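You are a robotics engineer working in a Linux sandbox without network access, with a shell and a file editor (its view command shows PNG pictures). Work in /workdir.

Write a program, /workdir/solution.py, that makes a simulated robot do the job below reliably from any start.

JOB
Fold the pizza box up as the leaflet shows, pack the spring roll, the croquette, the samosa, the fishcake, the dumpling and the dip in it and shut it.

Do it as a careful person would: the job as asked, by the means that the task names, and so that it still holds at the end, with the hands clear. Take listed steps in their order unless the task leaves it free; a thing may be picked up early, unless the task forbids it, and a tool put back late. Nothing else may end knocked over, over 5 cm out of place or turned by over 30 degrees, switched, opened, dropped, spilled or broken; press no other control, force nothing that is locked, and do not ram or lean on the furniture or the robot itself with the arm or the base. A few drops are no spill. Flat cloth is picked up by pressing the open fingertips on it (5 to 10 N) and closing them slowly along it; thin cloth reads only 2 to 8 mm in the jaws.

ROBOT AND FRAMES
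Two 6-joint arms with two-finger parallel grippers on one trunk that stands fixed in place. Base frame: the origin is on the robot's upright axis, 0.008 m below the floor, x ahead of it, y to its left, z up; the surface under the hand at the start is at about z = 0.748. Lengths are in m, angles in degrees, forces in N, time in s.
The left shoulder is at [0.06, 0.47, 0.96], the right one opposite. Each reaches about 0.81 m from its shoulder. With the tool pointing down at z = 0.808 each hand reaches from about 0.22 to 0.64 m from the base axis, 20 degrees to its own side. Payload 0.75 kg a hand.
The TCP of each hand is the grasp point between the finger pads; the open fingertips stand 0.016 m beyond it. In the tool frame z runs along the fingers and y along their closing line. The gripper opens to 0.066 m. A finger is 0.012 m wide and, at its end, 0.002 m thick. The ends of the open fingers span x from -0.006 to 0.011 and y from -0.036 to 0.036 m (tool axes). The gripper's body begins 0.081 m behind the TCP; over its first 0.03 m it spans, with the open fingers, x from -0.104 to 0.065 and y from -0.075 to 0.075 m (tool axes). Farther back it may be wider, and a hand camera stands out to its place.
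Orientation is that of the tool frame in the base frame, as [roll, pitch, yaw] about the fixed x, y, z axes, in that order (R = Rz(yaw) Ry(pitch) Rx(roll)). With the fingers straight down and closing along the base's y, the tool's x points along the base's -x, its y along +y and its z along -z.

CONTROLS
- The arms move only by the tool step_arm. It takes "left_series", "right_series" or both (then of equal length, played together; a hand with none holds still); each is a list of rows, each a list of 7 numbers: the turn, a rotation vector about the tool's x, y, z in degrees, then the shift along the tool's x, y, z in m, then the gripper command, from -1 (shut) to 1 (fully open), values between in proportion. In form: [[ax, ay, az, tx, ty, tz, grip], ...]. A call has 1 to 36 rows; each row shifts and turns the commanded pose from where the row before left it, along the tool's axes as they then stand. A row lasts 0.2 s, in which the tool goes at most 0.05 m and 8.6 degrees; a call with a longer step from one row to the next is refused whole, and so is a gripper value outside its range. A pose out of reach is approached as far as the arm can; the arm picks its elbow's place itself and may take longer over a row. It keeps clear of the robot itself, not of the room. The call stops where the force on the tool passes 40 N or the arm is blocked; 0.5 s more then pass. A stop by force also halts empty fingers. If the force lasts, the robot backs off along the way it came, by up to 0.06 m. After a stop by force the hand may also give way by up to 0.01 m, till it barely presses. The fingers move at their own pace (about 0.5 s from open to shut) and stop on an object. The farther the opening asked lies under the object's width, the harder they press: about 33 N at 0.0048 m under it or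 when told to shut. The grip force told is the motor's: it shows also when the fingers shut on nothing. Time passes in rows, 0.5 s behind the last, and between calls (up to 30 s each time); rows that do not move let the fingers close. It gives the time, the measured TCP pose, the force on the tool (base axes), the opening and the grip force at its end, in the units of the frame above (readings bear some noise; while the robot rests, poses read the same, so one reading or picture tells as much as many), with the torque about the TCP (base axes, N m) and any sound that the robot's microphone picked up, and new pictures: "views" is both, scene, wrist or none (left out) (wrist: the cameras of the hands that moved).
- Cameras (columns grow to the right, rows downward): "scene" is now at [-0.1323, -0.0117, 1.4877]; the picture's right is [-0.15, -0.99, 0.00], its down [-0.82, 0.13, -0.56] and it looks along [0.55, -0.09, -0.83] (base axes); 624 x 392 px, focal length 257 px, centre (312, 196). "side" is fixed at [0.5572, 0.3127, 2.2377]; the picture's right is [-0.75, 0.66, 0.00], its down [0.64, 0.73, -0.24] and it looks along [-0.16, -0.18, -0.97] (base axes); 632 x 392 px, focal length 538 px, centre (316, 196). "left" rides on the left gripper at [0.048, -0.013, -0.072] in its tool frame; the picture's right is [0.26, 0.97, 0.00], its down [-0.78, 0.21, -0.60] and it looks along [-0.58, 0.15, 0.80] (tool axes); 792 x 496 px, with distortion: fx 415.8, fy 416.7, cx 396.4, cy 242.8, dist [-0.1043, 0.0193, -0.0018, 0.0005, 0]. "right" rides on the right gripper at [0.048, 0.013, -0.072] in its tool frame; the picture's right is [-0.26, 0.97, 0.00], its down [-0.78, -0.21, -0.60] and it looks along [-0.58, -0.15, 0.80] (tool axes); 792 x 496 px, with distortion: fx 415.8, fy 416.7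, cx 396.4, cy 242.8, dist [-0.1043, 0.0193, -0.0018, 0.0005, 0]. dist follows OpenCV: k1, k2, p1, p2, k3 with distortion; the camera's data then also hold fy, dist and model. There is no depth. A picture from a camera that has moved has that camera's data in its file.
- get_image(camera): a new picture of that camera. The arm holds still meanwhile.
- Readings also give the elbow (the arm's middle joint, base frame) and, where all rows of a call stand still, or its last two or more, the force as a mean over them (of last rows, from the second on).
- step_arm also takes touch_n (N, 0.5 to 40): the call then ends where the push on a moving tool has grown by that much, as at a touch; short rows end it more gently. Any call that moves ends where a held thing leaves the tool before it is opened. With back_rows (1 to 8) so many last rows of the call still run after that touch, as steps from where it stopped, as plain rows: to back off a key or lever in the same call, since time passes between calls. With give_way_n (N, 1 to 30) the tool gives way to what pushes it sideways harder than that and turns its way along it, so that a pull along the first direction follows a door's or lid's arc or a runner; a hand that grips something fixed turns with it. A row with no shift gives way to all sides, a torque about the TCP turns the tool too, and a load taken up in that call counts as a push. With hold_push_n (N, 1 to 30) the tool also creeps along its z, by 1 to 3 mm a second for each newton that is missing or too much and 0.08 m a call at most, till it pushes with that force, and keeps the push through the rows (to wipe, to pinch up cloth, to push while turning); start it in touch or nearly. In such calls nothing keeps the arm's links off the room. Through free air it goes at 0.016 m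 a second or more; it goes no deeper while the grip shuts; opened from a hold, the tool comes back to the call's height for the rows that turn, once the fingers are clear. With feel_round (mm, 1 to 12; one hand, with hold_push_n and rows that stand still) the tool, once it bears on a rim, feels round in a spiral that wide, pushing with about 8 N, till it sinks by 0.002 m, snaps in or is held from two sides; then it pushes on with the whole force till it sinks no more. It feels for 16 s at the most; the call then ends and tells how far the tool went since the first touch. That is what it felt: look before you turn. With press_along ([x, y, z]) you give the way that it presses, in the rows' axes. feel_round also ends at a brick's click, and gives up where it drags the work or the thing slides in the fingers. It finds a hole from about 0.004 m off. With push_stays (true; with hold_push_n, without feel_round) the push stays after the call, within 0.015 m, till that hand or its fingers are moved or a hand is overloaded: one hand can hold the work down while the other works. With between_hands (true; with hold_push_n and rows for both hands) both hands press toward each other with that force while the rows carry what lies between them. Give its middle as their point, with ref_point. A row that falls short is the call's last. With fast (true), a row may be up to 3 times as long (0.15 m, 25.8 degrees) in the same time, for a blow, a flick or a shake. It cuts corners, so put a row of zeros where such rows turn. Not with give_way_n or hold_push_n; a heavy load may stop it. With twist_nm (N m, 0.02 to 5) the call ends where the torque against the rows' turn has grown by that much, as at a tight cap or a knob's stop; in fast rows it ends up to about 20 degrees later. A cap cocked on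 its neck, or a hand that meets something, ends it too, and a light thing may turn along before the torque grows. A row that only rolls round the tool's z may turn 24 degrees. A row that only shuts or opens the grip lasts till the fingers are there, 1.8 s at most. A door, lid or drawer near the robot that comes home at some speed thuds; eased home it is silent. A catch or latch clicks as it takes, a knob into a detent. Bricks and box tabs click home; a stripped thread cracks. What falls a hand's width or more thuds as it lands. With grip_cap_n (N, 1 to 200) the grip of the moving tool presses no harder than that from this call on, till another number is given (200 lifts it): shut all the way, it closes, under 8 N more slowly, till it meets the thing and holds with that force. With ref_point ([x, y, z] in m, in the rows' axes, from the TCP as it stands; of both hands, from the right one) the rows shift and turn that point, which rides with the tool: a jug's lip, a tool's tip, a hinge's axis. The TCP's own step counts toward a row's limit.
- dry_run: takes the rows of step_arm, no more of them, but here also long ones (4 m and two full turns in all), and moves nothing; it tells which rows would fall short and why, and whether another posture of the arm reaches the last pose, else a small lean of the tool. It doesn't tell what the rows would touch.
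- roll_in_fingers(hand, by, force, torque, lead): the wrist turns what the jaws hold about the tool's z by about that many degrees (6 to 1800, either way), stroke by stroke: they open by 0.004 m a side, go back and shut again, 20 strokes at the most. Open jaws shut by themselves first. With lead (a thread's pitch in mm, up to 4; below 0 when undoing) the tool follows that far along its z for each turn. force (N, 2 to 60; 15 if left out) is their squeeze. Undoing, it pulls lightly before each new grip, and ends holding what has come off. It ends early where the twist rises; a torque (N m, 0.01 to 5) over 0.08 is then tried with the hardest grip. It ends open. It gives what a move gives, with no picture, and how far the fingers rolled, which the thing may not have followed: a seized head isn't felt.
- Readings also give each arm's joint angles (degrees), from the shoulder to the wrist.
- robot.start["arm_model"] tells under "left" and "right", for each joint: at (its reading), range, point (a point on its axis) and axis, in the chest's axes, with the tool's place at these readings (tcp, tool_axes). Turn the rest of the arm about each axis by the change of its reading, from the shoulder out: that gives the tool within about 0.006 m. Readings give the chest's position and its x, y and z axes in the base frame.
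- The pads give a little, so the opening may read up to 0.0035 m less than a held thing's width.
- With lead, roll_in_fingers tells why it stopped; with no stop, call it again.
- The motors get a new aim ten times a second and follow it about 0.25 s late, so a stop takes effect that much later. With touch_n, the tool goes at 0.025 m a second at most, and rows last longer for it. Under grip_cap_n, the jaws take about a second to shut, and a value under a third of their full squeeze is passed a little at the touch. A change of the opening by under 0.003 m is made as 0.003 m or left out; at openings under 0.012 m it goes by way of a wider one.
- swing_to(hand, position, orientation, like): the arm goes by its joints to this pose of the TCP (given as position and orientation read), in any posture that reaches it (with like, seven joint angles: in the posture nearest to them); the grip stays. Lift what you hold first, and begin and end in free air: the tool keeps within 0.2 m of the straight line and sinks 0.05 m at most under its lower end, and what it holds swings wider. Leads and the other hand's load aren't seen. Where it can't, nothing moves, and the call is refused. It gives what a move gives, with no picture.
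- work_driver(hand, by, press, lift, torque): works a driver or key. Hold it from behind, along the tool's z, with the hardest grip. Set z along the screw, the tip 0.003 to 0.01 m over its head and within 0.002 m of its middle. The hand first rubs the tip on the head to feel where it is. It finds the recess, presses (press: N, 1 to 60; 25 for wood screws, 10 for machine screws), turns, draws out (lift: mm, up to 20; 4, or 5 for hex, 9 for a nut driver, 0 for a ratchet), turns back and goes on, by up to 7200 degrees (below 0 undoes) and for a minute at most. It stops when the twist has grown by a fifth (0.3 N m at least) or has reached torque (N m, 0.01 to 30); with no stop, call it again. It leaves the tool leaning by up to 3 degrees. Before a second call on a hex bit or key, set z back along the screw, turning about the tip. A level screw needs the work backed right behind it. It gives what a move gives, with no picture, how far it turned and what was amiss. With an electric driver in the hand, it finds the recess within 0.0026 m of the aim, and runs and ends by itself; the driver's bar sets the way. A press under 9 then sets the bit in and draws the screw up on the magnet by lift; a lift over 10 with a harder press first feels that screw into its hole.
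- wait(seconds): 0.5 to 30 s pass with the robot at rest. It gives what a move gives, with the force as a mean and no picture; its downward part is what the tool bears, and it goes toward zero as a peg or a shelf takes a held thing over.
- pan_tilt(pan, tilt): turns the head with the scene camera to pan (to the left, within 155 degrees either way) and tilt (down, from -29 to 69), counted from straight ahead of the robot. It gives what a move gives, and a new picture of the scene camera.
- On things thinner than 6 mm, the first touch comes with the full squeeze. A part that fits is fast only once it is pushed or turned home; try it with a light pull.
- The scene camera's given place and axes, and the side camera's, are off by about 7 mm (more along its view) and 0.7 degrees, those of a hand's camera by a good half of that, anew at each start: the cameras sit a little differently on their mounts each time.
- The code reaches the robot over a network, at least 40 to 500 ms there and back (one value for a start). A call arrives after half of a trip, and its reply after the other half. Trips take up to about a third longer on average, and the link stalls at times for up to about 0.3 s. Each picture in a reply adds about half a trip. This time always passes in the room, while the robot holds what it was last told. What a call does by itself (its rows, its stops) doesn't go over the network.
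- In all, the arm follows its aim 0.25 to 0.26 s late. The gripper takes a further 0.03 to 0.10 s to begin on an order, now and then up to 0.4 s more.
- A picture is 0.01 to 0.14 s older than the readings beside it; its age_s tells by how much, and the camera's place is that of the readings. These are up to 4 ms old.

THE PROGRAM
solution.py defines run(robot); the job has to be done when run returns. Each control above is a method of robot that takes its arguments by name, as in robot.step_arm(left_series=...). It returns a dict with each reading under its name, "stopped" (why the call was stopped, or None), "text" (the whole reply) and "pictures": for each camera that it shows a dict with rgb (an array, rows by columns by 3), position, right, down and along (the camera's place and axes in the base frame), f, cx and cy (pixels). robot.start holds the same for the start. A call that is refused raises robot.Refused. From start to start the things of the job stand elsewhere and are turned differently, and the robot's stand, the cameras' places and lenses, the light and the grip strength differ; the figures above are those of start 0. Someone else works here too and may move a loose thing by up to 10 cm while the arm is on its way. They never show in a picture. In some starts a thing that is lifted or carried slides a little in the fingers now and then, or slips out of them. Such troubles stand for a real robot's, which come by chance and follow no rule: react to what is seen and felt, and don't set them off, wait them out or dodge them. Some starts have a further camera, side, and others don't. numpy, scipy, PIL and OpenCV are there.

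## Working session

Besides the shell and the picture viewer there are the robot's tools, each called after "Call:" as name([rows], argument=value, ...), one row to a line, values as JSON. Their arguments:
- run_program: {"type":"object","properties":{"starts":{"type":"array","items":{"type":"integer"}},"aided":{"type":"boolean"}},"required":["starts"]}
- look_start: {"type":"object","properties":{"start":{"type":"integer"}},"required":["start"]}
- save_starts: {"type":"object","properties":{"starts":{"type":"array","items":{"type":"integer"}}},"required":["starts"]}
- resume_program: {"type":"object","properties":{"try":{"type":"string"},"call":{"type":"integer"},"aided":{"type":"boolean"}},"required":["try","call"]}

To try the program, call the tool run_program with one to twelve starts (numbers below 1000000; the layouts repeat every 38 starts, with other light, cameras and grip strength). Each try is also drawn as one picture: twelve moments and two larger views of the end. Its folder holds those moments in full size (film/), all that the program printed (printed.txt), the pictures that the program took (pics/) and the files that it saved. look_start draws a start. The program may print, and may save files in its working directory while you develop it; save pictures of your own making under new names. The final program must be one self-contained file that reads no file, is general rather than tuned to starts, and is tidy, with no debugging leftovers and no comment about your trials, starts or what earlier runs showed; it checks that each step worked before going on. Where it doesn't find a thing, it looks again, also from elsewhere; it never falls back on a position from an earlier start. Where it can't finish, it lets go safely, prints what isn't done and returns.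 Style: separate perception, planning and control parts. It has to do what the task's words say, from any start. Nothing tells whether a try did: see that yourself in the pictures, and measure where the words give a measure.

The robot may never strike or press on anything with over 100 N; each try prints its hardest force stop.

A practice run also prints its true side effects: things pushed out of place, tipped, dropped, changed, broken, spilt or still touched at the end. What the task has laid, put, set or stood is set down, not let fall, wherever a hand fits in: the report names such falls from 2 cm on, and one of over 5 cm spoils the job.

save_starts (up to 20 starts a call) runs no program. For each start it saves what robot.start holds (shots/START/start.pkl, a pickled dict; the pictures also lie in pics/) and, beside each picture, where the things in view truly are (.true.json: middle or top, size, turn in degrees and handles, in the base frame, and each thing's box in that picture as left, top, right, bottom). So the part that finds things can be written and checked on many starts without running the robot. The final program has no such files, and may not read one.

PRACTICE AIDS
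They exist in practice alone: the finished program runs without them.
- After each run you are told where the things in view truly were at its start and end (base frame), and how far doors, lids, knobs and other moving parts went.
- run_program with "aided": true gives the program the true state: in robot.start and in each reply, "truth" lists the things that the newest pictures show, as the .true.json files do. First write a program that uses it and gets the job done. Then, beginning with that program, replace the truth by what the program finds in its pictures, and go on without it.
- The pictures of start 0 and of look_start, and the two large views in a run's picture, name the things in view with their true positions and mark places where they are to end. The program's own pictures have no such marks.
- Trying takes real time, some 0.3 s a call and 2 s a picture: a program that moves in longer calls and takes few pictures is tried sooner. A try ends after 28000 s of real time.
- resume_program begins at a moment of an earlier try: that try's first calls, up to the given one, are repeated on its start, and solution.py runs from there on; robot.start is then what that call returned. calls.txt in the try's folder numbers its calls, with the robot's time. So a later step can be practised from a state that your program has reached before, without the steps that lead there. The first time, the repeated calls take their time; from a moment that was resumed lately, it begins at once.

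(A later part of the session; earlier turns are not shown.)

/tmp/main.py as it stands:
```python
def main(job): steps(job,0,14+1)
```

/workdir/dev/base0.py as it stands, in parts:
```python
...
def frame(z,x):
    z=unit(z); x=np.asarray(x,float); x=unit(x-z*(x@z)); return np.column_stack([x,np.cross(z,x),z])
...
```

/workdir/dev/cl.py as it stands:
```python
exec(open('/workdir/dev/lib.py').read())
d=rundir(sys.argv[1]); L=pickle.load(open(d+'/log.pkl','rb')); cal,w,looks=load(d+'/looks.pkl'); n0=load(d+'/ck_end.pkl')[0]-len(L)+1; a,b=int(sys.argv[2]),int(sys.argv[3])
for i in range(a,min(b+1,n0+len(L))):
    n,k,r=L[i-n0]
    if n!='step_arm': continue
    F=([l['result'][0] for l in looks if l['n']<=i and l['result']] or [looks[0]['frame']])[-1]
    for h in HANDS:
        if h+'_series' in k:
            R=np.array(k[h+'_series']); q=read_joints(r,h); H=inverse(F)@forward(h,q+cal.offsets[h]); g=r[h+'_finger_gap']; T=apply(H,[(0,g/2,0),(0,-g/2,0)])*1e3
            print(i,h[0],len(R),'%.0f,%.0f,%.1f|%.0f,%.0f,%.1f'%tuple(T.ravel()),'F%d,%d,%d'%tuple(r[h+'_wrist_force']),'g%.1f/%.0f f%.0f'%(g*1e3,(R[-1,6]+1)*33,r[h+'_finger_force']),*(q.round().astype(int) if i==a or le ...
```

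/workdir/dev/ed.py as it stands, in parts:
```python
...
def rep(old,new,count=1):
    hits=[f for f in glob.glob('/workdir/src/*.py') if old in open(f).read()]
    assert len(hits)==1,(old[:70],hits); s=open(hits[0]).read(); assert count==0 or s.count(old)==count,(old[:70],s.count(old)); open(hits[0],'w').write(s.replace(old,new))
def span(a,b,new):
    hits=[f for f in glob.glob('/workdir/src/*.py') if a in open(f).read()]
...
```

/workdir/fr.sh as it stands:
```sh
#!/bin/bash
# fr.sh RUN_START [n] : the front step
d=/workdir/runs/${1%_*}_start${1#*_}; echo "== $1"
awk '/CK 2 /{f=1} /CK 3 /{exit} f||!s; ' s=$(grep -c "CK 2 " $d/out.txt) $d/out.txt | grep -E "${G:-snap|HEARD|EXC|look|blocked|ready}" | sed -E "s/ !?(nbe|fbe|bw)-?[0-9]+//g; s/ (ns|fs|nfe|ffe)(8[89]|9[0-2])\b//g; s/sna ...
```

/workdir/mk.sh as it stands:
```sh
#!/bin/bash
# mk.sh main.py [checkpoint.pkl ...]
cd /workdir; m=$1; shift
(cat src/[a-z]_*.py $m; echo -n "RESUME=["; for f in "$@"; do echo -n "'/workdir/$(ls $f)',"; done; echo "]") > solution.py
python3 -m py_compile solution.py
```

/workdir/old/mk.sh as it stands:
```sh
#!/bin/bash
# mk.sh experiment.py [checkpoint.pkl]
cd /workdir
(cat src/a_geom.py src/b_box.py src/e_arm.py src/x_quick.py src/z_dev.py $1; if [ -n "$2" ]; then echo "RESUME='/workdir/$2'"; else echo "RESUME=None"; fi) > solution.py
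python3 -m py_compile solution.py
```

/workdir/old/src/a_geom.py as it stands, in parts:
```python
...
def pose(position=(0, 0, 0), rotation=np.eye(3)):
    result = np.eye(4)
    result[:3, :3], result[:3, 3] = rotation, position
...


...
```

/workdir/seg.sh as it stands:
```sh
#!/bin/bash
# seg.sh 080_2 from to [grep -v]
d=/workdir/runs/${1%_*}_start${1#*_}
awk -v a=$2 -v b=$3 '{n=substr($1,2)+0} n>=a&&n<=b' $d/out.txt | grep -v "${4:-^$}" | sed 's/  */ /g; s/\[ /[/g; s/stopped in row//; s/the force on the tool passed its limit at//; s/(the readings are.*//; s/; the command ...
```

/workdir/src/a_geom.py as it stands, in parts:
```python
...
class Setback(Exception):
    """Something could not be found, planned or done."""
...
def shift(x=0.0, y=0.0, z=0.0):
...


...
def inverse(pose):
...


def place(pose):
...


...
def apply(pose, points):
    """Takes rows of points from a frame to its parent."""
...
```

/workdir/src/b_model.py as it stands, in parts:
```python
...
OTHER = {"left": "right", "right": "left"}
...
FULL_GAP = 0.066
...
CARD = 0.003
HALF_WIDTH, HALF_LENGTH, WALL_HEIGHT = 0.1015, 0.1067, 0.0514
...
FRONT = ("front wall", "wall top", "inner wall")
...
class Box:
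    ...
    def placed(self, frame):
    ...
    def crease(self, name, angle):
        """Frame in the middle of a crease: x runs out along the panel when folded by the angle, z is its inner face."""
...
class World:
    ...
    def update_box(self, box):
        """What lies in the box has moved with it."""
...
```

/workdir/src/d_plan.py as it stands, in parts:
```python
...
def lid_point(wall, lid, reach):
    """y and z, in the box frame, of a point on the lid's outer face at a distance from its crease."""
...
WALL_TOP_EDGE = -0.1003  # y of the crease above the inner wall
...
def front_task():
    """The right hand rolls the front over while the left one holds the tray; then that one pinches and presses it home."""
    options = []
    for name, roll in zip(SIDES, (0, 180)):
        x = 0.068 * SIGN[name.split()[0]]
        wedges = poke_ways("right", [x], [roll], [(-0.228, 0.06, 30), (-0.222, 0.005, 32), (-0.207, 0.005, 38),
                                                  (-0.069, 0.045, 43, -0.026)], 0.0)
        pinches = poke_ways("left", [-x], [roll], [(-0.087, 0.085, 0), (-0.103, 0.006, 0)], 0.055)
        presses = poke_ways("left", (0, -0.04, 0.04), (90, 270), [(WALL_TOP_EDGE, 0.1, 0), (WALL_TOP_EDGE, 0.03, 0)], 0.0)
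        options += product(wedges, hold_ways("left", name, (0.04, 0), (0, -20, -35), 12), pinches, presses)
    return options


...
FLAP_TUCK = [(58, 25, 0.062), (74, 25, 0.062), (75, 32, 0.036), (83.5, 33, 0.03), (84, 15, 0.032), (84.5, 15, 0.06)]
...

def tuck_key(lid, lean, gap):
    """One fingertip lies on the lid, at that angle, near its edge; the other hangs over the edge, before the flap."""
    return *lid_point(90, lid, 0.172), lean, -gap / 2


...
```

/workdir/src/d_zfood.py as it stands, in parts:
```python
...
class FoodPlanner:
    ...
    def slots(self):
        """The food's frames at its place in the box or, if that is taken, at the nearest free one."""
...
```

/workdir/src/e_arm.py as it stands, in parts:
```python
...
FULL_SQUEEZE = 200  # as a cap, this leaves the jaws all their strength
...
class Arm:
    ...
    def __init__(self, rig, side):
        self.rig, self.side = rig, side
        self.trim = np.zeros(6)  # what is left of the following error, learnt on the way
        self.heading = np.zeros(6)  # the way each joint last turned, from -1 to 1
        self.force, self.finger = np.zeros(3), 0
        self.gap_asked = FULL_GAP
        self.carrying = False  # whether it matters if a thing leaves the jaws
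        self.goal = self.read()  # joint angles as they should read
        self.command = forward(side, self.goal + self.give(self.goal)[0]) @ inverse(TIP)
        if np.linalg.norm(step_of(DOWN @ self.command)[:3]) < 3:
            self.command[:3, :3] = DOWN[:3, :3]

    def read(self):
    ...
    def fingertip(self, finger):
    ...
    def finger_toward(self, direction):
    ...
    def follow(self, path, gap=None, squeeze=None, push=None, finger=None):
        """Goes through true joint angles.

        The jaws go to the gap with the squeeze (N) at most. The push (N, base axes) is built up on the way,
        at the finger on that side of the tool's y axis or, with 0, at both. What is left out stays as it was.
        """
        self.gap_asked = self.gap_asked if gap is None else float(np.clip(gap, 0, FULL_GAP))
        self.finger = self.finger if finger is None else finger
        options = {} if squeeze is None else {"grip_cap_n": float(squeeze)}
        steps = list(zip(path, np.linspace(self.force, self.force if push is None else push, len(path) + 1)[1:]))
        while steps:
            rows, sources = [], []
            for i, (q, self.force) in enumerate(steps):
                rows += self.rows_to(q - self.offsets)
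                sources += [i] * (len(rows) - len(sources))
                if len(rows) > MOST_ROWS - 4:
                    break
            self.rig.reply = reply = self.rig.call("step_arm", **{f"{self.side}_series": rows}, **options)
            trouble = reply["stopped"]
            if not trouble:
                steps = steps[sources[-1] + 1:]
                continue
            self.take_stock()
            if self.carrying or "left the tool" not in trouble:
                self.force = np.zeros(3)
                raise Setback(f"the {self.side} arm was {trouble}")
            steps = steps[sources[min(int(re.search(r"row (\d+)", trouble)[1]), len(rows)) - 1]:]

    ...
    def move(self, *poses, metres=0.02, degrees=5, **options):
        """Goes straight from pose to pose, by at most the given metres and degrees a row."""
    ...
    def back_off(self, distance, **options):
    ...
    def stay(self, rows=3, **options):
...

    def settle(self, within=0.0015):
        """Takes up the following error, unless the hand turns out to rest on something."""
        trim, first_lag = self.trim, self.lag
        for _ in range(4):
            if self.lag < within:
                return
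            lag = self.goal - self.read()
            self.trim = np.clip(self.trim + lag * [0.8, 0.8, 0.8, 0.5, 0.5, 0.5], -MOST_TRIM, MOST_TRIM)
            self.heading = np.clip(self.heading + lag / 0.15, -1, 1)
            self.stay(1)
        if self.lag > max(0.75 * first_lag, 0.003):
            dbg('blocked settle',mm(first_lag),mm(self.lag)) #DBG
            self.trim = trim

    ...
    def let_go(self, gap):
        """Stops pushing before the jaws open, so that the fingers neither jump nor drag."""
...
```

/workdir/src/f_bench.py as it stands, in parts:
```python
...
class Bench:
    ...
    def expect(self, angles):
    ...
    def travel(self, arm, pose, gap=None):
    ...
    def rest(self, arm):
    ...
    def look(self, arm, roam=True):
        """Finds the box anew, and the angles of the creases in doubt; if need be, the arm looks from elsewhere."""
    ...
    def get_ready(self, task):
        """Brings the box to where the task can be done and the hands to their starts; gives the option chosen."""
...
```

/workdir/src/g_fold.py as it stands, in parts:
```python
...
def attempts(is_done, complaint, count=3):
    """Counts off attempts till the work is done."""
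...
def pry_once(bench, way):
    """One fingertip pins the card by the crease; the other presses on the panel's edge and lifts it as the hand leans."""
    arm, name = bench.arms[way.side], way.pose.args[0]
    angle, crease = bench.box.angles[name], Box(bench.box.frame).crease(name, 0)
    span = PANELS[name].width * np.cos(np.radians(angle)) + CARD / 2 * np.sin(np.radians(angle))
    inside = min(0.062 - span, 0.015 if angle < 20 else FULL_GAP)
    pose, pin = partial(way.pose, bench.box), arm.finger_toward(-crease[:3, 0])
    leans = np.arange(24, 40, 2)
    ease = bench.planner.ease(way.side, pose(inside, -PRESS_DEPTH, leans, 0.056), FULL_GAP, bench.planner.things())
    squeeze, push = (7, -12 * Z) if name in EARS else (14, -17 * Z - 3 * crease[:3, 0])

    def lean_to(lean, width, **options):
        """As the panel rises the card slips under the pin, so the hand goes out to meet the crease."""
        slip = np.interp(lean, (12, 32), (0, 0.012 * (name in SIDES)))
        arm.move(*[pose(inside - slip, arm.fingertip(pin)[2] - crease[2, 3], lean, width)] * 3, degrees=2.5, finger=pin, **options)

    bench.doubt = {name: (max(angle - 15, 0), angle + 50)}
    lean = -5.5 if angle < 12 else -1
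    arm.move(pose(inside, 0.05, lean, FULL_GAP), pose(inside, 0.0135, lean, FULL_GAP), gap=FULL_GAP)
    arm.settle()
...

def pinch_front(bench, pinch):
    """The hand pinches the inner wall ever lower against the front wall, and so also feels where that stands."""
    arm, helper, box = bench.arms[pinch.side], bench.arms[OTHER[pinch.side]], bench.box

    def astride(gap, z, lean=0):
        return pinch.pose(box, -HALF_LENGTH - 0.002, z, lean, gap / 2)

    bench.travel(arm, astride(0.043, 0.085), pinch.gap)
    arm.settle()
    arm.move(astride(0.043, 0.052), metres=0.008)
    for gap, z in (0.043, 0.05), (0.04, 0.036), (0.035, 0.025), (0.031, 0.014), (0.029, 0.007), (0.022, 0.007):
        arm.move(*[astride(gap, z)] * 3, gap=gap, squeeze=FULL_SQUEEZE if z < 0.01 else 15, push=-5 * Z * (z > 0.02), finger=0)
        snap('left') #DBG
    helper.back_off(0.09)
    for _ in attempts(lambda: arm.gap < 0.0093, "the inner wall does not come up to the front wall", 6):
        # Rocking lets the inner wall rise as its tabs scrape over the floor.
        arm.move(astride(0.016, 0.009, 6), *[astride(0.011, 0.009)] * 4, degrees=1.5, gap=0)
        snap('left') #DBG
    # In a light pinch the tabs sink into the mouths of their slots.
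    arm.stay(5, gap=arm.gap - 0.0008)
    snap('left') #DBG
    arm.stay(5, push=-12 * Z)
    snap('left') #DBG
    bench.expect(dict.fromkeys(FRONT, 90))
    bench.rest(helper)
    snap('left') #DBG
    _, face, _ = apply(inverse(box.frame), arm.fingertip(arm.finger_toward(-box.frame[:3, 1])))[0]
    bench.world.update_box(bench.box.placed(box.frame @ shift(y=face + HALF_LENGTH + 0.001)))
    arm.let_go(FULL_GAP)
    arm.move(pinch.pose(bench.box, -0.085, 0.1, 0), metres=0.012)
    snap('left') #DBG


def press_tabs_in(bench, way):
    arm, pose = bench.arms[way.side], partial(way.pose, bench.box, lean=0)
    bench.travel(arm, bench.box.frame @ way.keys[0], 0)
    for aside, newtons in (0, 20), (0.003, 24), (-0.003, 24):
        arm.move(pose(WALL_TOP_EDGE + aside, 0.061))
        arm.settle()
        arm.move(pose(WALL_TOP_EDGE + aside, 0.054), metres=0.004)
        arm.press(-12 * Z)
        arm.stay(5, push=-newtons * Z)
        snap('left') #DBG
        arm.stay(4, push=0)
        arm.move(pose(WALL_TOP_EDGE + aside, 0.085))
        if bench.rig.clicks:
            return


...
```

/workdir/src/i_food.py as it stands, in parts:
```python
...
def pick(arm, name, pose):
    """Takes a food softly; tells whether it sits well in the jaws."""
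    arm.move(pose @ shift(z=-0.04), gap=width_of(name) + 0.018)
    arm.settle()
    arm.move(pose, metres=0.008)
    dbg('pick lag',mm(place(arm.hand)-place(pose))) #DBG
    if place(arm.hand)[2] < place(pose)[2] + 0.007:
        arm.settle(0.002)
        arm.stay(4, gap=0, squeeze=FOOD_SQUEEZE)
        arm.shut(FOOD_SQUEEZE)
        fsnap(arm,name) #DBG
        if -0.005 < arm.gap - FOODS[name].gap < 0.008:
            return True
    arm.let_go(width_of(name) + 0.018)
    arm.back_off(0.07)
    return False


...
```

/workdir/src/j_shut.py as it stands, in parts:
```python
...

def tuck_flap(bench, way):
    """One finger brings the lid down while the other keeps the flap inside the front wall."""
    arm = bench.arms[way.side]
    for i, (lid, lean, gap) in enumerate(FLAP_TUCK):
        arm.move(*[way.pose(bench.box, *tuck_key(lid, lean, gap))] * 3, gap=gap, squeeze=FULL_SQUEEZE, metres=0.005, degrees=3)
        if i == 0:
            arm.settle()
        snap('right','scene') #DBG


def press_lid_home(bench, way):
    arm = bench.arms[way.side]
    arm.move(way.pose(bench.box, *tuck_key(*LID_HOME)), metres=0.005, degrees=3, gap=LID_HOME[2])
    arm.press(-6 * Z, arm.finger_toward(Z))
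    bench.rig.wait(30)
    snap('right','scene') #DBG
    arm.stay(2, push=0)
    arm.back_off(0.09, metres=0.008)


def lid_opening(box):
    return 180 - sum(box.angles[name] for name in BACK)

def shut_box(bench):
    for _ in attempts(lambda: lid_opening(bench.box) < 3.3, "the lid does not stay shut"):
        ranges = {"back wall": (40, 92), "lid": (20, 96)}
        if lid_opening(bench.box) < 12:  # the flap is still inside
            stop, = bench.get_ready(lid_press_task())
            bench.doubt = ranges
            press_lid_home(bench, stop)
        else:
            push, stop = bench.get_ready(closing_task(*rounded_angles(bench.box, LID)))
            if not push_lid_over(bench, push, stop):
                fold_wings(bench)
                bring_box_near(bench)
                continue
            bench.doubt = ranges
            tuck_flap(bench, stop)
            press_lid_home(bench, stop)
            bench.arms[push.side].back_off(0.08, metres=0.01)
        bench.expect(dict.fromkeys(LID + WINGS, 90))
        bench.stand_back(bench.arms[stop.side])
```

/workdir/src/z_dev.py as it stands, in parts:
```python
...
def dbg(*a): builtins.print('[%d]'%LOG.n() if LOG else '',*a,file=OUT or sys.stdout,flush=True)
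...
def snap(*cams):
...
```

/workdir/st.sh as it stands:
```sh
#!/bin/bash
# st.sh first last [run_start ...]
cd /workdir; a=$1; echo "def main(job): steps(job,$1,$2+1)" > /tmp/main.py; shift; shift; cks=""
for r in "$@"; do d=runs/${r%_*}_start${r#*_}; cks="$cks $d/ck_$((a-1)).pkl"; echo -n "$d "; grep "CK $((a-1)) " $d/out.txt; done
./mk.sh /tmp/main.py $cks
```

```bash
cd /workdir; cat dev/ed.py; cat > /tmp/e.py <<'EOF'
exec(open('dev/ed.py').read())
span('def pinch_front(bench, pinch):','def press_tabs_in(', '''def pinch_front(bench, pinch):
    """The hand pinches the inner wall ever lower against the front wall, and so also feels where that stands."""
    arm, helper, box = bench.arms[pinch.side], bench.arms[OTHER[pinch.side]], bench.box

    def astride(gap, z, lean=0):
        return pinch.pose(box, -HALF_LENGTH - 0.002, z, lean, gap / 2)

    def sink_to(pose, **options):
        arm.move(*[pose] * 3, metres=0.008, finger=0, **options)
        snap('left') #DBG
        if arm.is_held_up(0.009):
            raise Setback("the fingers do not get down beside the front wall")

    bench.travel(arm, box.frame @ pinch.keys[0], pinch.gap)
    arm.settle()
    arm.move(pinch.pose(box, WALL_TOP_EDGE, 0.052, 0), metres=0.008)
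    sink_to(pinch.pose(box, WALL_TOP_EDGE, 0.036, 0), push=-6 * Z)
    for gap, z in (0.04, 0.034), (0.035, 0.025), (0.031, 0.014), (0.029, 0.007), (0.022, 0.007):
        sink_to(astride(gap, z), gap=gap, squeeze=FULL_SQUEEZE if z < 0.01 else 15, push=-5 * Z * (z > 0.02))
    helper.back_off(0.09)
    for _ in attempts(lambda: arm.gap < 0.0093, "the inner wall does not come up to the front wall", 6):
        # Rocking lets the inner wall rise as its tabs scrape over the floor.
        arm.move(astride(0.016, 0.009, 6), *[astride(0.011, 0.009)] * 4, degrees=1.5, gap=0)
        snap('left') #DBG
    thickness = arm.gap
    if thickness < 2 * CARD:
        raise Setback("the inner wall slipped out of the jaws")
    # In a light pinch the fingers drag the inner wall down, so that the tabs sink into their slots.
    for bite in 0.0007, 0.0003, 0.0012:
        if not bench.rig.clicks:
            arm.stay(gap=thickness + 0.003, push=0)
            arm.move(*[astride(0.011, 0.01)] * 2)
            snap('left') #DBG
            arm.stay(5, gap=thickness - bite)
            snap('left'); dbg('f',bench.rig.reply['left_finger_force']) #DBG
            arm.stay(8, push=-12 * Z)
            arm.stay()
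            snap('left') #DBG
    bench.expect(dict.fromkeys(FRONT, 90))
    bench.rest(helper)
    _, face, _ = apply(inverse(box.frame), arm.fingertip(arm.finger_toward(-box.frame[:3, 1])))[0]
    bench.world.update_box(bench.box.placed(box.frame @ shift(y=face + HALF_LENGTH + 0.001)))
    arm.let_go(FULL_GAP)
    arm.move(pinch.pose(bench.box, -0.085, 0.1, 0), metres=0.012)
    snap('left') #DBG


''')
rep('''        pinch_front(bench, pinch)
        press_tabs_in(bench, press)
        if not bench.rig.clicks:
''','''        pinch_front(bench, pinch)
        if not bench.rig.clicks:
            bench.look(bench.arms[pinch.side])
        if bench.box.angles["front wall"] > 75:
            bench.doubt = dict.fromkeys(FRONT, (0, 90))
            press_tabs_in(bench, press)
        if not bench.rig.clicks:
''')
rep('''[(-0.087, 0.085, 0), (-0.103, 0.006, 0)], 0.055)''','''[(WALL_TOP_EDGE, 0.085, 0), (-0.103, 0.006, 0)], 0.062)''')
rep('''    def settle(self, within=0.0015):''','''    def is_held_up(self, by):
        return place(self.hand)[2] > place(self.aim)[2] + by

    def settle(self, within=0.0015):''')
rep('''    if place(arm.hand)[2] < place(pose)[2] + 0.007:''','''    if not arm.is_held_up(0.007):''')
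span('def tuck_flap(bench, way):','def press_lid_home(','''def tuck_flap(bench, way):
    """One finger brings the lid down while the other pushes the flap in, the farther the more often it meets the wall."""
    arm = bench.arms[way.side]

    def lead(keys, **options):
        for lid, lean, gap in keys:
            arm.move(*[way.pose(bench.box, *tuck_key(lid, lean, gap, **options))] * 3,
                     gap=gap, squeeze=FULL_SQUEEZE, metres=0.005, degrees=3)
            snap('right','scene') #DBG

    lead(FLAP_TUCK[:1])
    arm.settle()
    lead(FLAP_TUCK[1:2])
    for reach in 0.164, 0.157, 0.15:
        lead(FLAP_TUCK[2:4], reach=reach)
        if not arm.is_held_up(0.005):
            lead(FLAP_TUCK[4:])
            return
    raise Setback("the flap does not go in behind the front wall")


''')
rep('''def tuck_key(lid, lean, gap):''','''def tuck_key(lid, lean, gap, reach=0.172):''')
rep('''*lid_point(90, lid, 0.172), lean''','''*lid_point(90, lid, reach), lean''')
rep('''    for _ in attempts(lambda: lid_opening(bench.box) < 3.3, "the lid does not stay shut"):''','''    for attempt in attempts(lambda: lid_opening(bench.box) < 3.3, "the lid does not stay shut"):''')
rep('''        else:
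            push, stop = bench.get_ready(closing_task''','''        else:
            bench.doubt = {"lid flap": (30, 100)} if attempt else {}
            push, stop = bench.get_ready(closing_task''')
EOF
python3 /tmp/e.py; W=170 ./seg.sh 086_65 100 520 "look\|ready" | cut -c1-170 | head -60
```

```text
import sys,glob
def rep(old,new,count=1):
    hits=[f for f in glob.glob('/workdir/src/*.py') if old in open(f).read()]
    assert len(hits)==1,(old[:70],hits); s=open(hits[0]).read(); assert count==0 or s.count(old)==count,(old[:70],s.count(old)); open(hits[0],'w').write(s.replace(old,new))
def span(a,b,new):
    hits=[f for f in glob.glob('/workdir/src/*.py') if a in open(f).read()]
    assert len(hits)==1,(a,hits); s=open(hits[0]).read(); assert s.count(a)==1,a; i=s.index(a); j=s.index(b,i+len(a)) if b else len(s); open(hits[0],'w').write(s[:i]+new+s[j:])
[113] [-2 g61.2 f13 F18][5 g60.9 f13 F19][13 g59.8 f13 F20][21 g50.8 f4 F9][29 g39.9 f0 F17][38 g29.0 f0 F14]
[114] snap 289 143 742 y21 t0 fs6 fbe20 F0,0,11 g29.0
[139] [-2 g62.3 f13 F22][5 g61.6 f12 F21][13 g60.5 f13 F27][21 g53.6 f6 F20][29 g45.8 f12 F23][38 g46.2 f13 F24]
[140] snap 286 141 742 y22 t0 fs34 fbe56 F0,2,23 g46.2
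[164] [-1 g59.8 f14 F21][6 g52.5 f6 F16][14 g46.9 f11 F16][22 g46.5 f13 F16][30 g46.5 f12 F21][38 g46.2 f12 F21]
[165] snap 282 142 742 y22 t0 fs55 fbe30 F-2,0,20 g46.2
[185] [-1 g55.6 f9 F22][6 g46.5 f2 F16][14 g37.4 f3 F14][22 g31.1 f2 F12][30 g30.4 f0 F22][38 g30.1 f0 F20]
[186] snap 282 142 742 y22 t0 fs94 fbe30 F-2,0,18 g30.1
[209] snap 289 139 742 y22 t0 fs140 ffe-9 fbe-11 F-2,2,8 g2.1
[216] MOVE l[fs,0.05,30,-1] to 369 337 16
[256] [-2 g63.3 f6 F13][5 g63.0 f5 F14][13 g62.6 f7 F12][21 g57.0 f6 F13][29 g56.7 f5 F5][38 g56.7 f5 F14]
[257] snap 376 334 742 y15 t0 nfe41 fs84 F0,-2,14 g56.7
[284] [-1 g62.3 f13 F21][6 g61.6 f13 F24][14 g58.4 f12 F22][22 g51.4 f6 F19][30 g40.3 f0 F12][38 g29.4 f0 F10]
[285] snap 376 336 742 y16 t0 ns6 nfe21 fs83 F-4,0,10 g29.4
[306] [-2 g60.9 f13 F20][5 g60.2 f13 F22][13 g55.6 f11 F22][21 g47.3 f3 F17][29 g46.5 f12 F19][38 g46.2 f13 F18]
[307] snap 379 338 742 y16 t0 ns42 nfe31 fs83 ffe1 F-5,1,17 g46.2
[330] STOPPED  6 (left hand):  40 N 
[330] EXC [('fold_sides', 2095), ('pry_up', 2077), ('pry_once', 2057), ('lean_to', 2036), ('move', 1713), ('follow', 1690)] Setback('the left arm was  6 (left hand):  40 
[355] STOPPED  6 (left hand):  40 N 
[355] EXC [('fold_sides', 2095), ('pry_up', 2077), ('pry_once', 2057), ('lean_to', 2036), ('move', 1713), ('follow', 1690)] Setback('the left arm was  6 (left hand):  40 
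[381] STOPPED  3 (left hand):  40 N 
[381] EXC [('fold_sides', 2095), ('pry_up', 2077), ('pry_once', 2057), ('lean_to', 2036), ('move', 1713), ('follow', 1690)] Setback('the left arm was  3 (left hand):  40 
[409] [-1 g59.2 f13 F19][6 g58.1 f14 F20][14 g52.2 f10 F18][22 g44.8 f8 F16][30 g43.7 f13 F13][38 g43.7 f12 F12]
[410] snap 414 345 742 y16 t0 ns61 nfe21 fs83 F-8,3,14 g43.0
[436] [-1 g52.2 f4 F21][6 g42.3 f1 F20][14 g31.8 f0 F18][22 g28.7 f0 F16][30 g29.7 f3 F14][38 g29.7 f2 F17]
[437] snap 414 344 743 y15 t1 fw-3 wt3 ns103 nfe20 fs83 F-4,3,17 g29.4
[462] snap 425 347 742 y13 t0 ns138 nfe-6 nbe-6 fs83 fbe-2 F0,-1,4 g2.1
[469] CK 1 t=780 real=887
[469] MOVE l[ns,0,0,-1] to 350 262 0
[514] snap 352 260 744 y1 t1 nfe157 fs83 ffe1 F1,-1,-1 g2.1
```

```bash
cd /workdir; W=150 ./seg.sh 086_65 308 410 | grep -v "STOPPED\|EXC" | cut -c1-150; python3 dev/cl.py 086_65 316 332; python3 dev/cl.py 086_65 374 382; for s in 48 59; do grep -E "EXC" runs/086_start$s/out.txt | head -1 | cut -c1-200; done
```

```text
[315] look 17 box 379 341 y16.3 err -2 2 -1 0.3 t0 ns=15/21
[320] look 18 box 378 342 y16.3 err -3 3 -1 0.3 t0
[320] ready l[ns,0.07,0,-1]
[341] look 19 box 382 344 y16.6 err -6 3 -1 0.6 t0 ns=16/21
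[346] look 20 box 385 344 y16.6 err -3 3 -1 0.6 t0
[346] ready l[ns,0.07,0,-1]
[366] look 21 box 392 347 y16.3 err -5 4 -1 0.3 t0 ns=16/20
[371] look 22 box 394 345 y16.3 err -3 2 -1 0.3 t0
[371] ready l[ns,0.07,0,-1]
[392] look 23 box 406 348 y16.5 err -5 2 -1 0.5 t0 ns=15/20
[397] look 24 box 408 348 y16.4 err -3 2 -1 0.4 t0
[397] ready l[ns,0.04,0,-1]
[409] [-1 g59.2 f13 F19][6 g58.1 f14 F20][14 g52.2 f10 F18][22 g44.8 f8 F16][30 g43.7 f13 F13][38 g43.7 f12 F12]
[410] snap 414 345 742 y16 t0 ns61 nfe21 fs83 F-8,3,14 g43.0
316 l 2 -123,-70,95.8|-189,-70,86.5 F1,-5,-1 g66.1/66 f0 -58 5 129 11 43 6 
321 l 5 -88,-69,14.8|-154,-69,13.6 F-1,-1,1 g66.1/66 f0 
322 l 1 -88,-70,12.5|-154,-70,11.3 F0,1,2 g66.1/66 f0 
323 l 1 -91,-71,12.6|-157,-71,11.4 F2,-1,-2 g66.1/66 f0 
324 l 1 -89,-71,14.3|-155,-70,12.9 F0,-1,-3 g66.1/66 f0 
325 l 3 -90,-70,1.7|-155,-69,0.5 F-2,1,3 g65.8/66 f0 
326 l 3 -89,-70,1.5|-155,-70,0.2 F-3,1,12 g65.5/66 f0 
327 l 3 -89,-70,1.3|-155,-70,0.0 F-6,1,23 g65.5/66 f0 
328 l 3 -90,-70,1.3|-150,-69,0.2 F-7,0,24 g60.5/50 f14 
329 l 6 -90,-70,1.6|-149,-70,8.5 F-8,0,23 g59.2/50 f13 
330 l 6 -93,-70,2.5|-147,-70,16.4 F0,0,0 g55.6/49 f0 stopped in row 6 (left hand): the force 
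331 l 3 -89,-70,1.9|-153,-70,18.5 F-5,3,8 g65.5/66 f0 
332 l 2 -79,-70,30.0|-143,-69,45.9 F-1,0,-3 g66.1/66 f0 
374 l 1 -89,-70,13.4|-155,-70,12.2 F0,0,1 g66.1/66 f0 -45 21 125 1 32 25 
375 l 3 -89,-69,1.5|-155,-70,0.4 F0,0,4 g65.8/66 f0 
376 l 3 -89,-69,1.4|-155,-70,0.1 F0,0,13 g65.8/66 f0 
377 l 3 -89,-69,1.2|-155,-70,-0.1 F-1,-2,22 g65.8/66 f0 
378 l 3 -90,-69,1.1|-150,-69,-0.1 F-4,0,21 g59.8/50 f13 
379 l 6 -90,-69,1.5|-148,-69,8.1 F-4,-1,20 g58.8/50 f12 
380 l 6 -95,-69,1.5|-145,-69,14.5 F-5,1,20 g51.8/49 f5 
381 l 6 -95,-70,1.9|-149,-70,17.6 F0,1,7 g56.3/42 f0 stopped in row 3 (left hand): the force 
382 l 3 -88,-72,2.0|-152,-71,19.5 F0,0,5 g65.5/66 f0 
[225] EXC [('fold_sides', 2096), ('get_ready', 1911), ('move_box', 1992), ('settle', 1734), ('stay', 1719), ('follow', 1690)] Setback('the left arm was stopped in row 1 (left hand): the force on the t
[185] EXC [('fold_sides', 2095), ('pry_up', 2077), ('pry_once', 2057), ('lean_to', 2036), ('move', 1713), ('follow', 1690)] Setback('the left arm was stopped in row 3 (left hand): the force on the too
```

```bash
cd /workdir; cat > /tmp/e.py <<'EOF'
exec(open('dev/ed.py').read())
rep('''        self.carrying = False  # whether it matters if a thing leaves the jaws
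''','''        self.carrying = False  # whether it matters if a thing leaves the jaws
        self.stops = 0
''')
rep('''                self.force = np.zeros(3)
                raise Setback(f"the {self.side} arm was {trouble}")''','''                self.force, self.stops = np.zeros(3), self.stops + 1
                raise Setback(f"the {self.side} arm was {trouble}")''')
rep('''-17 * Z - 3 * crease[:3, 0])
''','''-17 * Z - 3 * crease[:3, 0])
    push *= max(0.85 ** arm.stops, 0.6)  # an arm that has run into its force limit presses less
''')
EOF
python3 /tmp/e.py; echo "def main(job): steps(job,14,15) if job.rig.clicks else steps(job,3,4)" > /tmp/main.py; ./mk.sh /tmp/main.py runs/086_start44/ck_2.pkl runs/086_start48/ck_2.pkl runs/086_start52/ck_13.pkl
```

```text
(no output)
```

Call:
resume_program(try="086_start44", call=538, aided=true)

```text
start 44: the program ran to its end; ended at 1146 s after 91 calls; force stops 0; side effects: none; picture: runs/087_start44/film.png
truly, at the start (base frame, m): pizza box middle [0.44, 0.202, 0.743], turned 12.0 degrees; spring roll middle [0.527, -0.146, 0.763], turned 93.0 degrees; pizza box inside top [0.439, 0.204, 0.745], turned 12.0 degrees; croquette middle [0.46, -0.105, 0.764], turned 84.0 degrees; samosa middle [0.444, -0.191, 0.762], turned 99.0 degrees; fishcake middle [0.38, -0.099, 0.761], turned 89.0 degrees; dumpling middle [0.364, -0.183, 0.765], turned 81.0 degrees; dip middle [0.294, -0.142, 0.767], turned 104.0 degrees; chopping board middle [0.409, -0.144, 0.747], turned 89.0 degrees; pizza box left side middle [0.316, 0.175, 0.743], turned to 0.0 degrees (shut 90.0, open 0.0); pizza box left front ear middle [0.344, 0.045, 0.743], turned to -0.0 degrees (shut 90.0, open 0.0); pizza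 box front wall middle [0.468, 0.073, 0.743], turned to -0.0 degrees (shut 90.0, open 0.0); pizza box left back ear middle [0.288, 0.304, 0.743], turned to 0.0 degrees (shut 90.0, open 0.0); pizza box wall top middle [0.474, 0.044, 0.743], turned to -0.0 degrees (shut 90.0, open 0.0); pizza box inner wall middle [0.48, 0.017, 0.743], turned to 0.0 degrees (shut 90.0, open 0.0); pizza box back wall middle [0.412, 0.331, 0.743], turned to -0.0 degrees (shut 90.0, open 0.0)
truly, at the end (base frame, m): pizza box middle [0.398, 0.269, 0.743], turned -9.0 degrees; spring roll middle [0.527, -0.146, 0.763], turned 93.0 degrees; pizza box inside top [0.398, 0.27, 0.745], turned -9.0 degrees; croquette middle [0.46, -0.105, 0.764], turned 84.0 degrees; samosa middle [0.444, -0.191, 0.762], turned 99.0 degrees; fishcake middle [0.38, -0.099, 0.761], turned 89.0 degrees; dumpling middle [0.364, -0.183, 0.765], turned 81.0 degrees; dip middle [0.294, -0.142, 0.767], turned 104.0 degrees; pizza box wall top middle [0.382, 0.166, 0.794], turned to 89.7 degrees (shut 90.0, open 0.0); pizza box inner wall middle [0.383, 0.17, 0.769], turned to 89.5 degrees (shut 90.0, open 0.0); pizza box front wall middle [0.381, 0.163, 0.769], turned to 89.4 degrees (shut 90.0, open 0.0); pizza box right front ear middle [0.454, 0.155, 0.769], turned to 89.6 degrees (shut 90.0, open 0.0); pizza box left front ear middle [0.31, 0.177, 0.769], turned to 89.6 degrees (shut 90.0, open 0.0); pizza box right side middle [0.498, 0.253, 0.769], turned to 89.2 degrees (shut 90.0, open 0.0); pizza box left side middle [0.297, 0.284, 0.769], turned to 89.2 degrees (shut 90.0, open 0.0); pizza box right back ear middle [0.485, 0.358, 0.769], turned to 92.9 degrees (shut 90.0, open 0.0)
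truly, parts that move: pizza box left side turns from 90 (shut) to 0 (open) degrees: 0 at the start, 0 to 137.4 on the way, 89.2 at the end; pizza box left front ear turns from 90 (shut) to 0 (open) degrees: -0 at the start, -4.4 to 158.2 on the way, 89.6 at the end; pizza box front wall turns from 90 (shut) to 0 (open) degrees: -0 at the start, -0.6 to 91.3 on the way, 89.4 at the end; pizza box left back ear turns from 90 (shut) to 0 (open) degrees: 0 at the start, -4.4 to 157.8 on the way, 92.7 at the end; pizza box wall top turns from 90 (shut) to 0 (open) degrees: -0 at the start, -0.1 to 98.5 on the way, 89.7 at the end; pizza box inner wall turns from 90 (shut) to 0 (open) degrees: 0 at the start, 0 to 107.3 on the way, 89.5 at the end; pizza box back wall turns from 90 (shut) to 0 (open) degrees: -0 at the start, -3.1 to 1.5 on the way, -0 at the end; pizza box left lid wing turns from 90 (shut) to 0 (open) degrees: 0 at the start, 0 to 0.3 on the way, 0.3 at the end
```

```bash
cd /workdir; ./fr.sh 087_44 1,40
```

```text
== 087_44
[547] look 0 err 7 0 -2 -0.2
[557] look 1 err 5 -1 -2 -0.6 !ns=81/89
[557] ready r[-0.068,0] l[ns,-0.04,0,1] l[0.068,0] l[0,90]
[566] 262 y-10 t5 ns86 nfe93 F3,-3,-3 g1.9
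[569] 262 y-10 t5 ns86 nfe93 F0,0,2 g0.0
[573] 260 y-10 fw8 wt4 iw4 nfe93 F0,1,1 g0.0
[575] 264 y-9 fw34 wt36 iw11 nfe93 F-3,-11,3 g0.0
[578] 264 y-9 fw91 wt63 iw16 nfe110 ffe100 F-5,-13,9 g51.8
[584] look 2 err 8 -1 -2 0.5 !ns=81/89 !nfe=94/107 !ffe=92/100
[590] 266 y-9 fw91 wt98 iw23 nfe94 ffe94 F1,0,5 g62.1
[592] 266 y-9 fw91 wt98 iw25 nfe93 ffe93 F4,-4,0 g42.2
[594] 268 y-9 fw91 wt98 iw38 nfe93 ffe93 F-4,3,6 g35.7
[597] 266 y-8 fw90 wt98 iw51 F-5,5,2 g30.7
[600] 264 y-8 fw90 wt98 iw57 F0,0,5 g28.5
[602] 264 y-8 fw89 wt97 iw63 F-3,3,5 g24.2
[605] 264 y-8 t1 fw89 wt72 iw100 F2,-2,-1 g13.9
[607] 265 y-8 fw90 wt73 iw107 F6,-5,-2 g8.3
[610] 265 y-8 fw90 wt76 iw102 F7,-5,-2 g11.4
[612] 266 y-8 fw90 wt77 iw103 F6,-4,0 g9.1
[613] HEARD click, click
[615] 267 y-8 fw90 wt80 iw100 F0,-1,8 g9.1
[620] 268 y-9 fw90 wt80 iw99 F0,0,-2 g65.9
[627] 268 y-9 fw90 wt90 iw90 F1,0,21 g0.0
```

```bash
cd /workdir; ./st.sh 0 14; cp -r src old/src_088
```

```text
(no output)
```

Call:
run_program(starts=[11,16,17,18,19,22,24,26,28,29,30,31], aided=true)

```text
start 11: the program ran to its end; ended at 1794 s after 1060 calls; force stops 1, the hardest at 40 N; side effects: none; picture: runs/088_start11/film.png
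truly, at the start (base frame, m): pizza box middle [0.423, 0.169, 0.74], turned -16.0 degrees; spring roll middle [0.334, -0.267, 0.76], turned -78.0 degrees; pizza box inside top [0.423, 0.171, 0.741], turned -16.0 degrees; croquette middle [0.407, -0.297, 0.761], turned -87.0 degrees; samosa middle [0.41, -0.21, 0.759], turned -72.0 degrees; fishcake middle [0.487, -0.292, 0.757], turned -82.0 degrees; dumpling middle [0.491, -0.206, 0.761], turned -90.0 degrees; dip middle [0.565, -0.236, 0.764], turned -67.0 degrees; pizza box wall top middle [0.378, 0.014, 0.74], turned to -0.0 degrees (shut 90.0, open 0.0); pizza box front wall middle [0.386, 0.042, 0.74], turned to -0.0 degrees (shut 90.0, open 0.0); pizza box inner wall middle [0.37, -0.013, 0.74], turned to 0.0 degrees (shut 90.0, open 0.0); pizza box left front ear middle [0.264, 0.077, 0.74], turned to -0.0 degrees (shut 90.0, open 0.0); pizza box right front ear middle [0.508, 0.006, 0.74], turned to -0.0 degrees (shut 90.0, open 0.0); pizza box left side middle [0.301, 0.205, 0.74], turned to 0.0 degrees (shut 90.0, open 0.0); chopping board middle [0.451, -0.251, 0.743], turned -82.0 degrees; pizza box right side middle [0.545, 0.133, 0.74], turned to 0.0 degrees (shut 90.0, open 0.0)
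truly, at the end (base frame, m): pizza box middle [0.334, 0.073, 0.74], turned -2.0 degrees; spring roll middle [0.286, 0.113, 0.753], turned -89.0 degrees; pizza box inside top [0.335, 0.074, 0.741], turned -2.0 degrees; croquette middle [0.382, 0.091, 0.754], turned -95.0 degrees; samosa middle [0.339, 0.136, 0.752], turned -32.0 degrees; fishcake middle [0.331, 0.069, 0.75], turned -82.0 degrees; dumpling middle [0.372, 0.015, 0.754], turned -62.0 degrees; dip middle [0.3, 0.028, 0.757], turned -70.0 degrees; pizza box left back ear middle [0.265, 0.178, 0.766], turned to 89.6 degrees (shut 90.0, open 0.0); pizza box back wall middle [0.338, 0.18, 0.766], turned to 87.6 degrees (shut 90.0, open 0.0); chopping board middle [0.452, -0.251, 0.743], turned -83.0 degrees; pizza box right back ear middle [0.411, 0.174, 0.766], turned to 89.5 degrees (shut 90.0, open 0.0); pizza box lid middle [0.335, 0.08, 0.789], turned to 93.3 degrees (shut 90.0, open 0.0)
truly, parts that move: pizza box wall top turns from 90 (shut) to 0 (open) degrees: -0 at the start, -0 to 98.1 on the way, 89.6 at the end; pizza box front wall turns from 90 (shut) to 0 (open) degrees: -0 at the start, -2.1 to 91.2 on the way, 89.4 at the end; pizza box inner wall turns from 90 (shut) to 0 (open) degrees: 0 at the start, -0.1 to 104.5 on the way, 89.6 at the end; pizza box left front ear turns from 90 (shut) to 0 (open) degrees: -0 at the start, -3 to 157.8 on the way, 89.6 at the end; pizza box right front ear turns from 90 (shut) to 0 (open) degrees: -0 at the start, -12.6 to 157.2 on the way, 89.6 at the end; pizza box left side turns from 90 (shut) to 0 (open) degrees: 0 at the start, -0.1 to 136.5 on the way, 89.7 at the end; pizza box right side turns from 90 (shut) to 0 (open) degrees: 0 at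 the start, 0 to 141.2 on the way, 89.5 at the end; pizza box left back ear turns from 90 (shut) to 0 (open) degrees: 0 at the start, -2.6 to 159.2 on the way, 89.6 at the end
Trying to fold the sides up: the left arm was stopped in row 1 (left hand): the force on the tool passed its limit at 40 N (the readings are from after the stop); the commanded pose is now the measured one

start 16: the program ran to its end; ended at 2512 s after 1223 calls; force stops 0; side effects: none; picture: runs/088_start16/film.png
truly, at the start (base frame, m): pizza box middle [0.314, 0.058, 0.744], turned 9.0 degrees; spring roll middle [0.47, -0.423, 0.765], turned 18.0 degrees; pizza box inside top [0.314, 0.06, 0.746], turned 9.0 degrees; croquette middle [0.493, -0.348, 0.766], turned 9.0 degrees; samosa middle [0.406, -0.354, 0.763], turned 24.0 degrees; fishcake middle [0.479, -0.269, 0.762], turned 14.0 degrees; dumpling middle [0.393, -0.274, 0.766], turned 6.0 degrees; dip middle [0.415, -0.197, 0.768], turned 29.0 degrees; pizza box front wall middle [0.335, -0.073, 0.744], turned to -0.0 degrees (shut 90.0, open 0.0); pizza box wall top middle [0.339, -0.101, 0.744], turned to -0.0 degrees (shut 90.0, open 0.0); pizza box left front ear middle [0.209, -0.093, 0.744], turned to -0.0 degrees (shut 90.0, open 0.0); pizza box inner wall middle [0.344, -0.129, 0.744], turned to 0.0 degrees (shut 90.0, open 0.0); pizza box left side middle [0.188, 0.038, 0.744], turned to 0.0 degrees (shut 90.0, open 0.0); pizza box right front ear middle [0.46, -0.053, 0.744], turned to -0.0 degrees (shut 90.0, open 0.0); pizza box right side middle [0.44, 0.078, 0.744], turned to 0.0 degrees (shut 90.0, open 0.0); pizza box back wall middle [0.294, 0.189, 0.744], turned to -0.0 degrees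 (shut 90.0, open 0.0)
truly, at the end (base frame, m): pizza box middle [0.341, 0.072, 0.744], turned -1.0 degrees; spring roll middle [0.289, 0.108, 0.758], turned 94.0 degrees; croquette middle [0.392, 0.091, 0.759], turned -93.0 degrees; samosa middle [0.349, 0.134, 0.756], turned -32.0 degrees; fishcake middle [0.346, 0.071, 0.755], turned 13.0 degrees; dumpling middle [0.377, 0.023, 0.759], turned 5.0 degrees; dip middle [0.305, 0.028, 0.761], turned 26.0 degrees; chopping board middle [0.444, -0.312, 0.748], turned 13.0 degrees; pizza box back wall middle [0.343, 0.179, 0.77], turned to 88.7 degrees (shut 90.0, open 0.0); pizza box right back ear middle [0.416, 0.173, 0.77], turned to 90.7 degrees (shut 90.0, open 0.0); pizza box lid middle [0.341, 0.078, 0.792], turned to 93.2 degrees (shut 90.0, open 0.0)
truly, parts that move: pizza box front wall turns from 90 (shut) to 0 (open) degrees: -0 at the start, -1.6 to 91.3 on the way, 89.4 at the end; pizza box wall top turns from 90 (shut) to 0 (open) degrees: -0 at the start, -0 to 97.9 on the way, 89.5 at the end; pizza box left front ear turns from 90 (shut) to 0 (open) degrees: -0 at the start, -5.2 to 158.3 on the way, 89.6 at the end; pizza box inner wall turns from 90 (shut) to 0 (open) degrees: 0 at the start, -0.1 to 109.5 on the way, 89.7 at the end; pizza box left side turns from 90 (shut) to 0 (open) degrees: 0 at the start, 0 to 138 on the way, 89.8 at the end; pizza box right front ear turns from 90 (shut) to 0 (open) degrees: -0 at the start, -10.3 to 156.7 on the way, 89.6 at the end; pizza box right side turns from 90 (shut) to 0 (open) degrees: 0 at the start, -0.1 to 140.8 on the way, 89.5 at the end; pizza box back wall turns from 90 (shut) to 0 (open) degrees: -0 at the start, -2.4 to 90.6 on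 the way, 88.7 at the end

start 17: the program ran to its end; ended at 1806 s after 1070 calls; force stops 1, the hardest at 40 N; side effects: none; picture: runs/088_start17/film.png
truly, at the start (base frame, m): pizza box middle [0.384, 0.163, 0.746], turned -4.0 degrees; spring roll middle [0.343, -0.303, 0.767], turned -52.0 degrees; pizza box inside top [0.384, 0.165, 0.748], turned -4.0 degrees; croquette middle [0.422, -0.298, 0.768], turned -61.0 degrees; samosa middle [0.386, -0.219, 0.765], turned -46.0 degrees; fishcake middle [0.491, -0.257, 0.764], turned -56.0 degrees; dumpling middle [0.456, -0.179, 0.768], turned -64.0 degrees; dip middle [0.536, -0.172, 0.77], turned -41.0 degrees; pizza box left front ear middle [0.247, 0.041, 0.746], turned to -0.0 degrees (shut 90.0, open 0.0); pizza box front wall middle [0.374, 0.031, 0.746], turned to -0.0 degrees (shut 90.0, open 0.0); pizza box wall top middle [0.372, 0.003, 0.746], turned to -0.0 degrees (shut 90.0, open 0.0); pizza box inner wall middle [0.369, -0.026, 0.746], turned to 0.0 degrees (shut 90.0, open 0.0); chopping board middle [0.441, -0.237, 0.75], turned -56.0 degrees; pizza box left side middle [0.257, 0.173, 0.746], turned to 0.0 degrees (shut 90.0, open 0.0); pizza box right front ear middle [0.5, 0.021, 0.746], turned to -0.0 degrees (shut 90.0, open 0.0); pizza box right side middle [0.511, 0.153, 0.746], turned to 0.0 degrees (shut 90.0, open 0.0)
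truly, at the end (base frame, m): pizza box middle [0.346, 0.079, 0.746], turned -1.0 degrees; spring roll middle [0.293, 0.112, 0.76], turned 94.0 degrees; pizza box inside top [0.346, 0.08, 0.748], turned -1.0 degrees; croquette middle [0.398, 0.095, 0.761], turned -95.0 degrees; samosa middle [0.349, 0.142, 0.758], turned -29.0 degrees; fishcake middle [0.336, 0.079, 0.757], turned -57.0 degrees; dumpling middle [0.383, 0.026, 0.761], turned -66.0 degrees; dip middle [0.306, 0.032, 0.763], turned -41.0 degrees; pizza box left back ear middle [0.275, 0.183, 0.772], turned to 91.7 degrees (shut 90.0, open 0.0); pizza box back wall middle [0.348, 0.186, 0.772], turned to 88.4 degrees (shut 90.0, open 0.0); chopping board middle [0.442, -0.237, 0.75], turned -56.0 degrees; pizza box right back ear middle [0.421, 0.18, 0.772], turned to 91.3 degrees (shut 90.0, open 0.0); pizza box lid middle [0.346, 0.085, 0.795], turned to 93.2 degrees (shut 90.0, open 0.0); pizza box left lid wing middle [0.25, 0.084, 0.774], turned to 92.6 degrees (shut 90.0, open 0.0)
truly, parts that move: pizza box left front ear turns from 90 (shut) to 0 (open) degrees: -0 at the start, -4.4 to 157.3 on the way, 89.6 at the end; pizza box front wall turns from 90 (shut) to 0 (open) degrees: -0 at the start, -0.8 to 91.3 on the way, 89.4 at the end; pizza box wall top turns from 90 (shut) to 0 (open) degrees: -0 at the start, -0 to 98.2 on the way, 90.1 at the end; pizza box inner wall turns from 90 (shut) to 0 (open) degrees: 0 at the start, 0 to 105.9 on the way, 89.1 at the end; pizza box left side turns from 90 (shut) to 0 (open) degrees: 0 at the start, 0 to 137.6 on the way, 89.5 at the end; pizza box right front ear turns from 90 (shut) to 0 (open) degrees: -0 at the start, -8.3 to 158 on the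 way, 89.6 at the end; pizza box right side turns from 90 (shut) to 0 (open) degrees: 0 at the start, -0.1 to 139.9 on the way, 89.6 at the end; pizza box left back ear turns from 90 (shut) to 0 (open) degrees: 0 at the start, -4.6 to 157.8 on the way, 91.7 at the end
Trying to fold the sides up: the left arm was stopped in row 3 (left hand): the force on the tool passed its limit at 40 N (the readings are from after the stop); the commanded pose is now the measured one

start 18: the program ran to its end; ended at 1804 s after 1028 calls; force stops 0; side effects: none; picture: runs/088_start18/film.png
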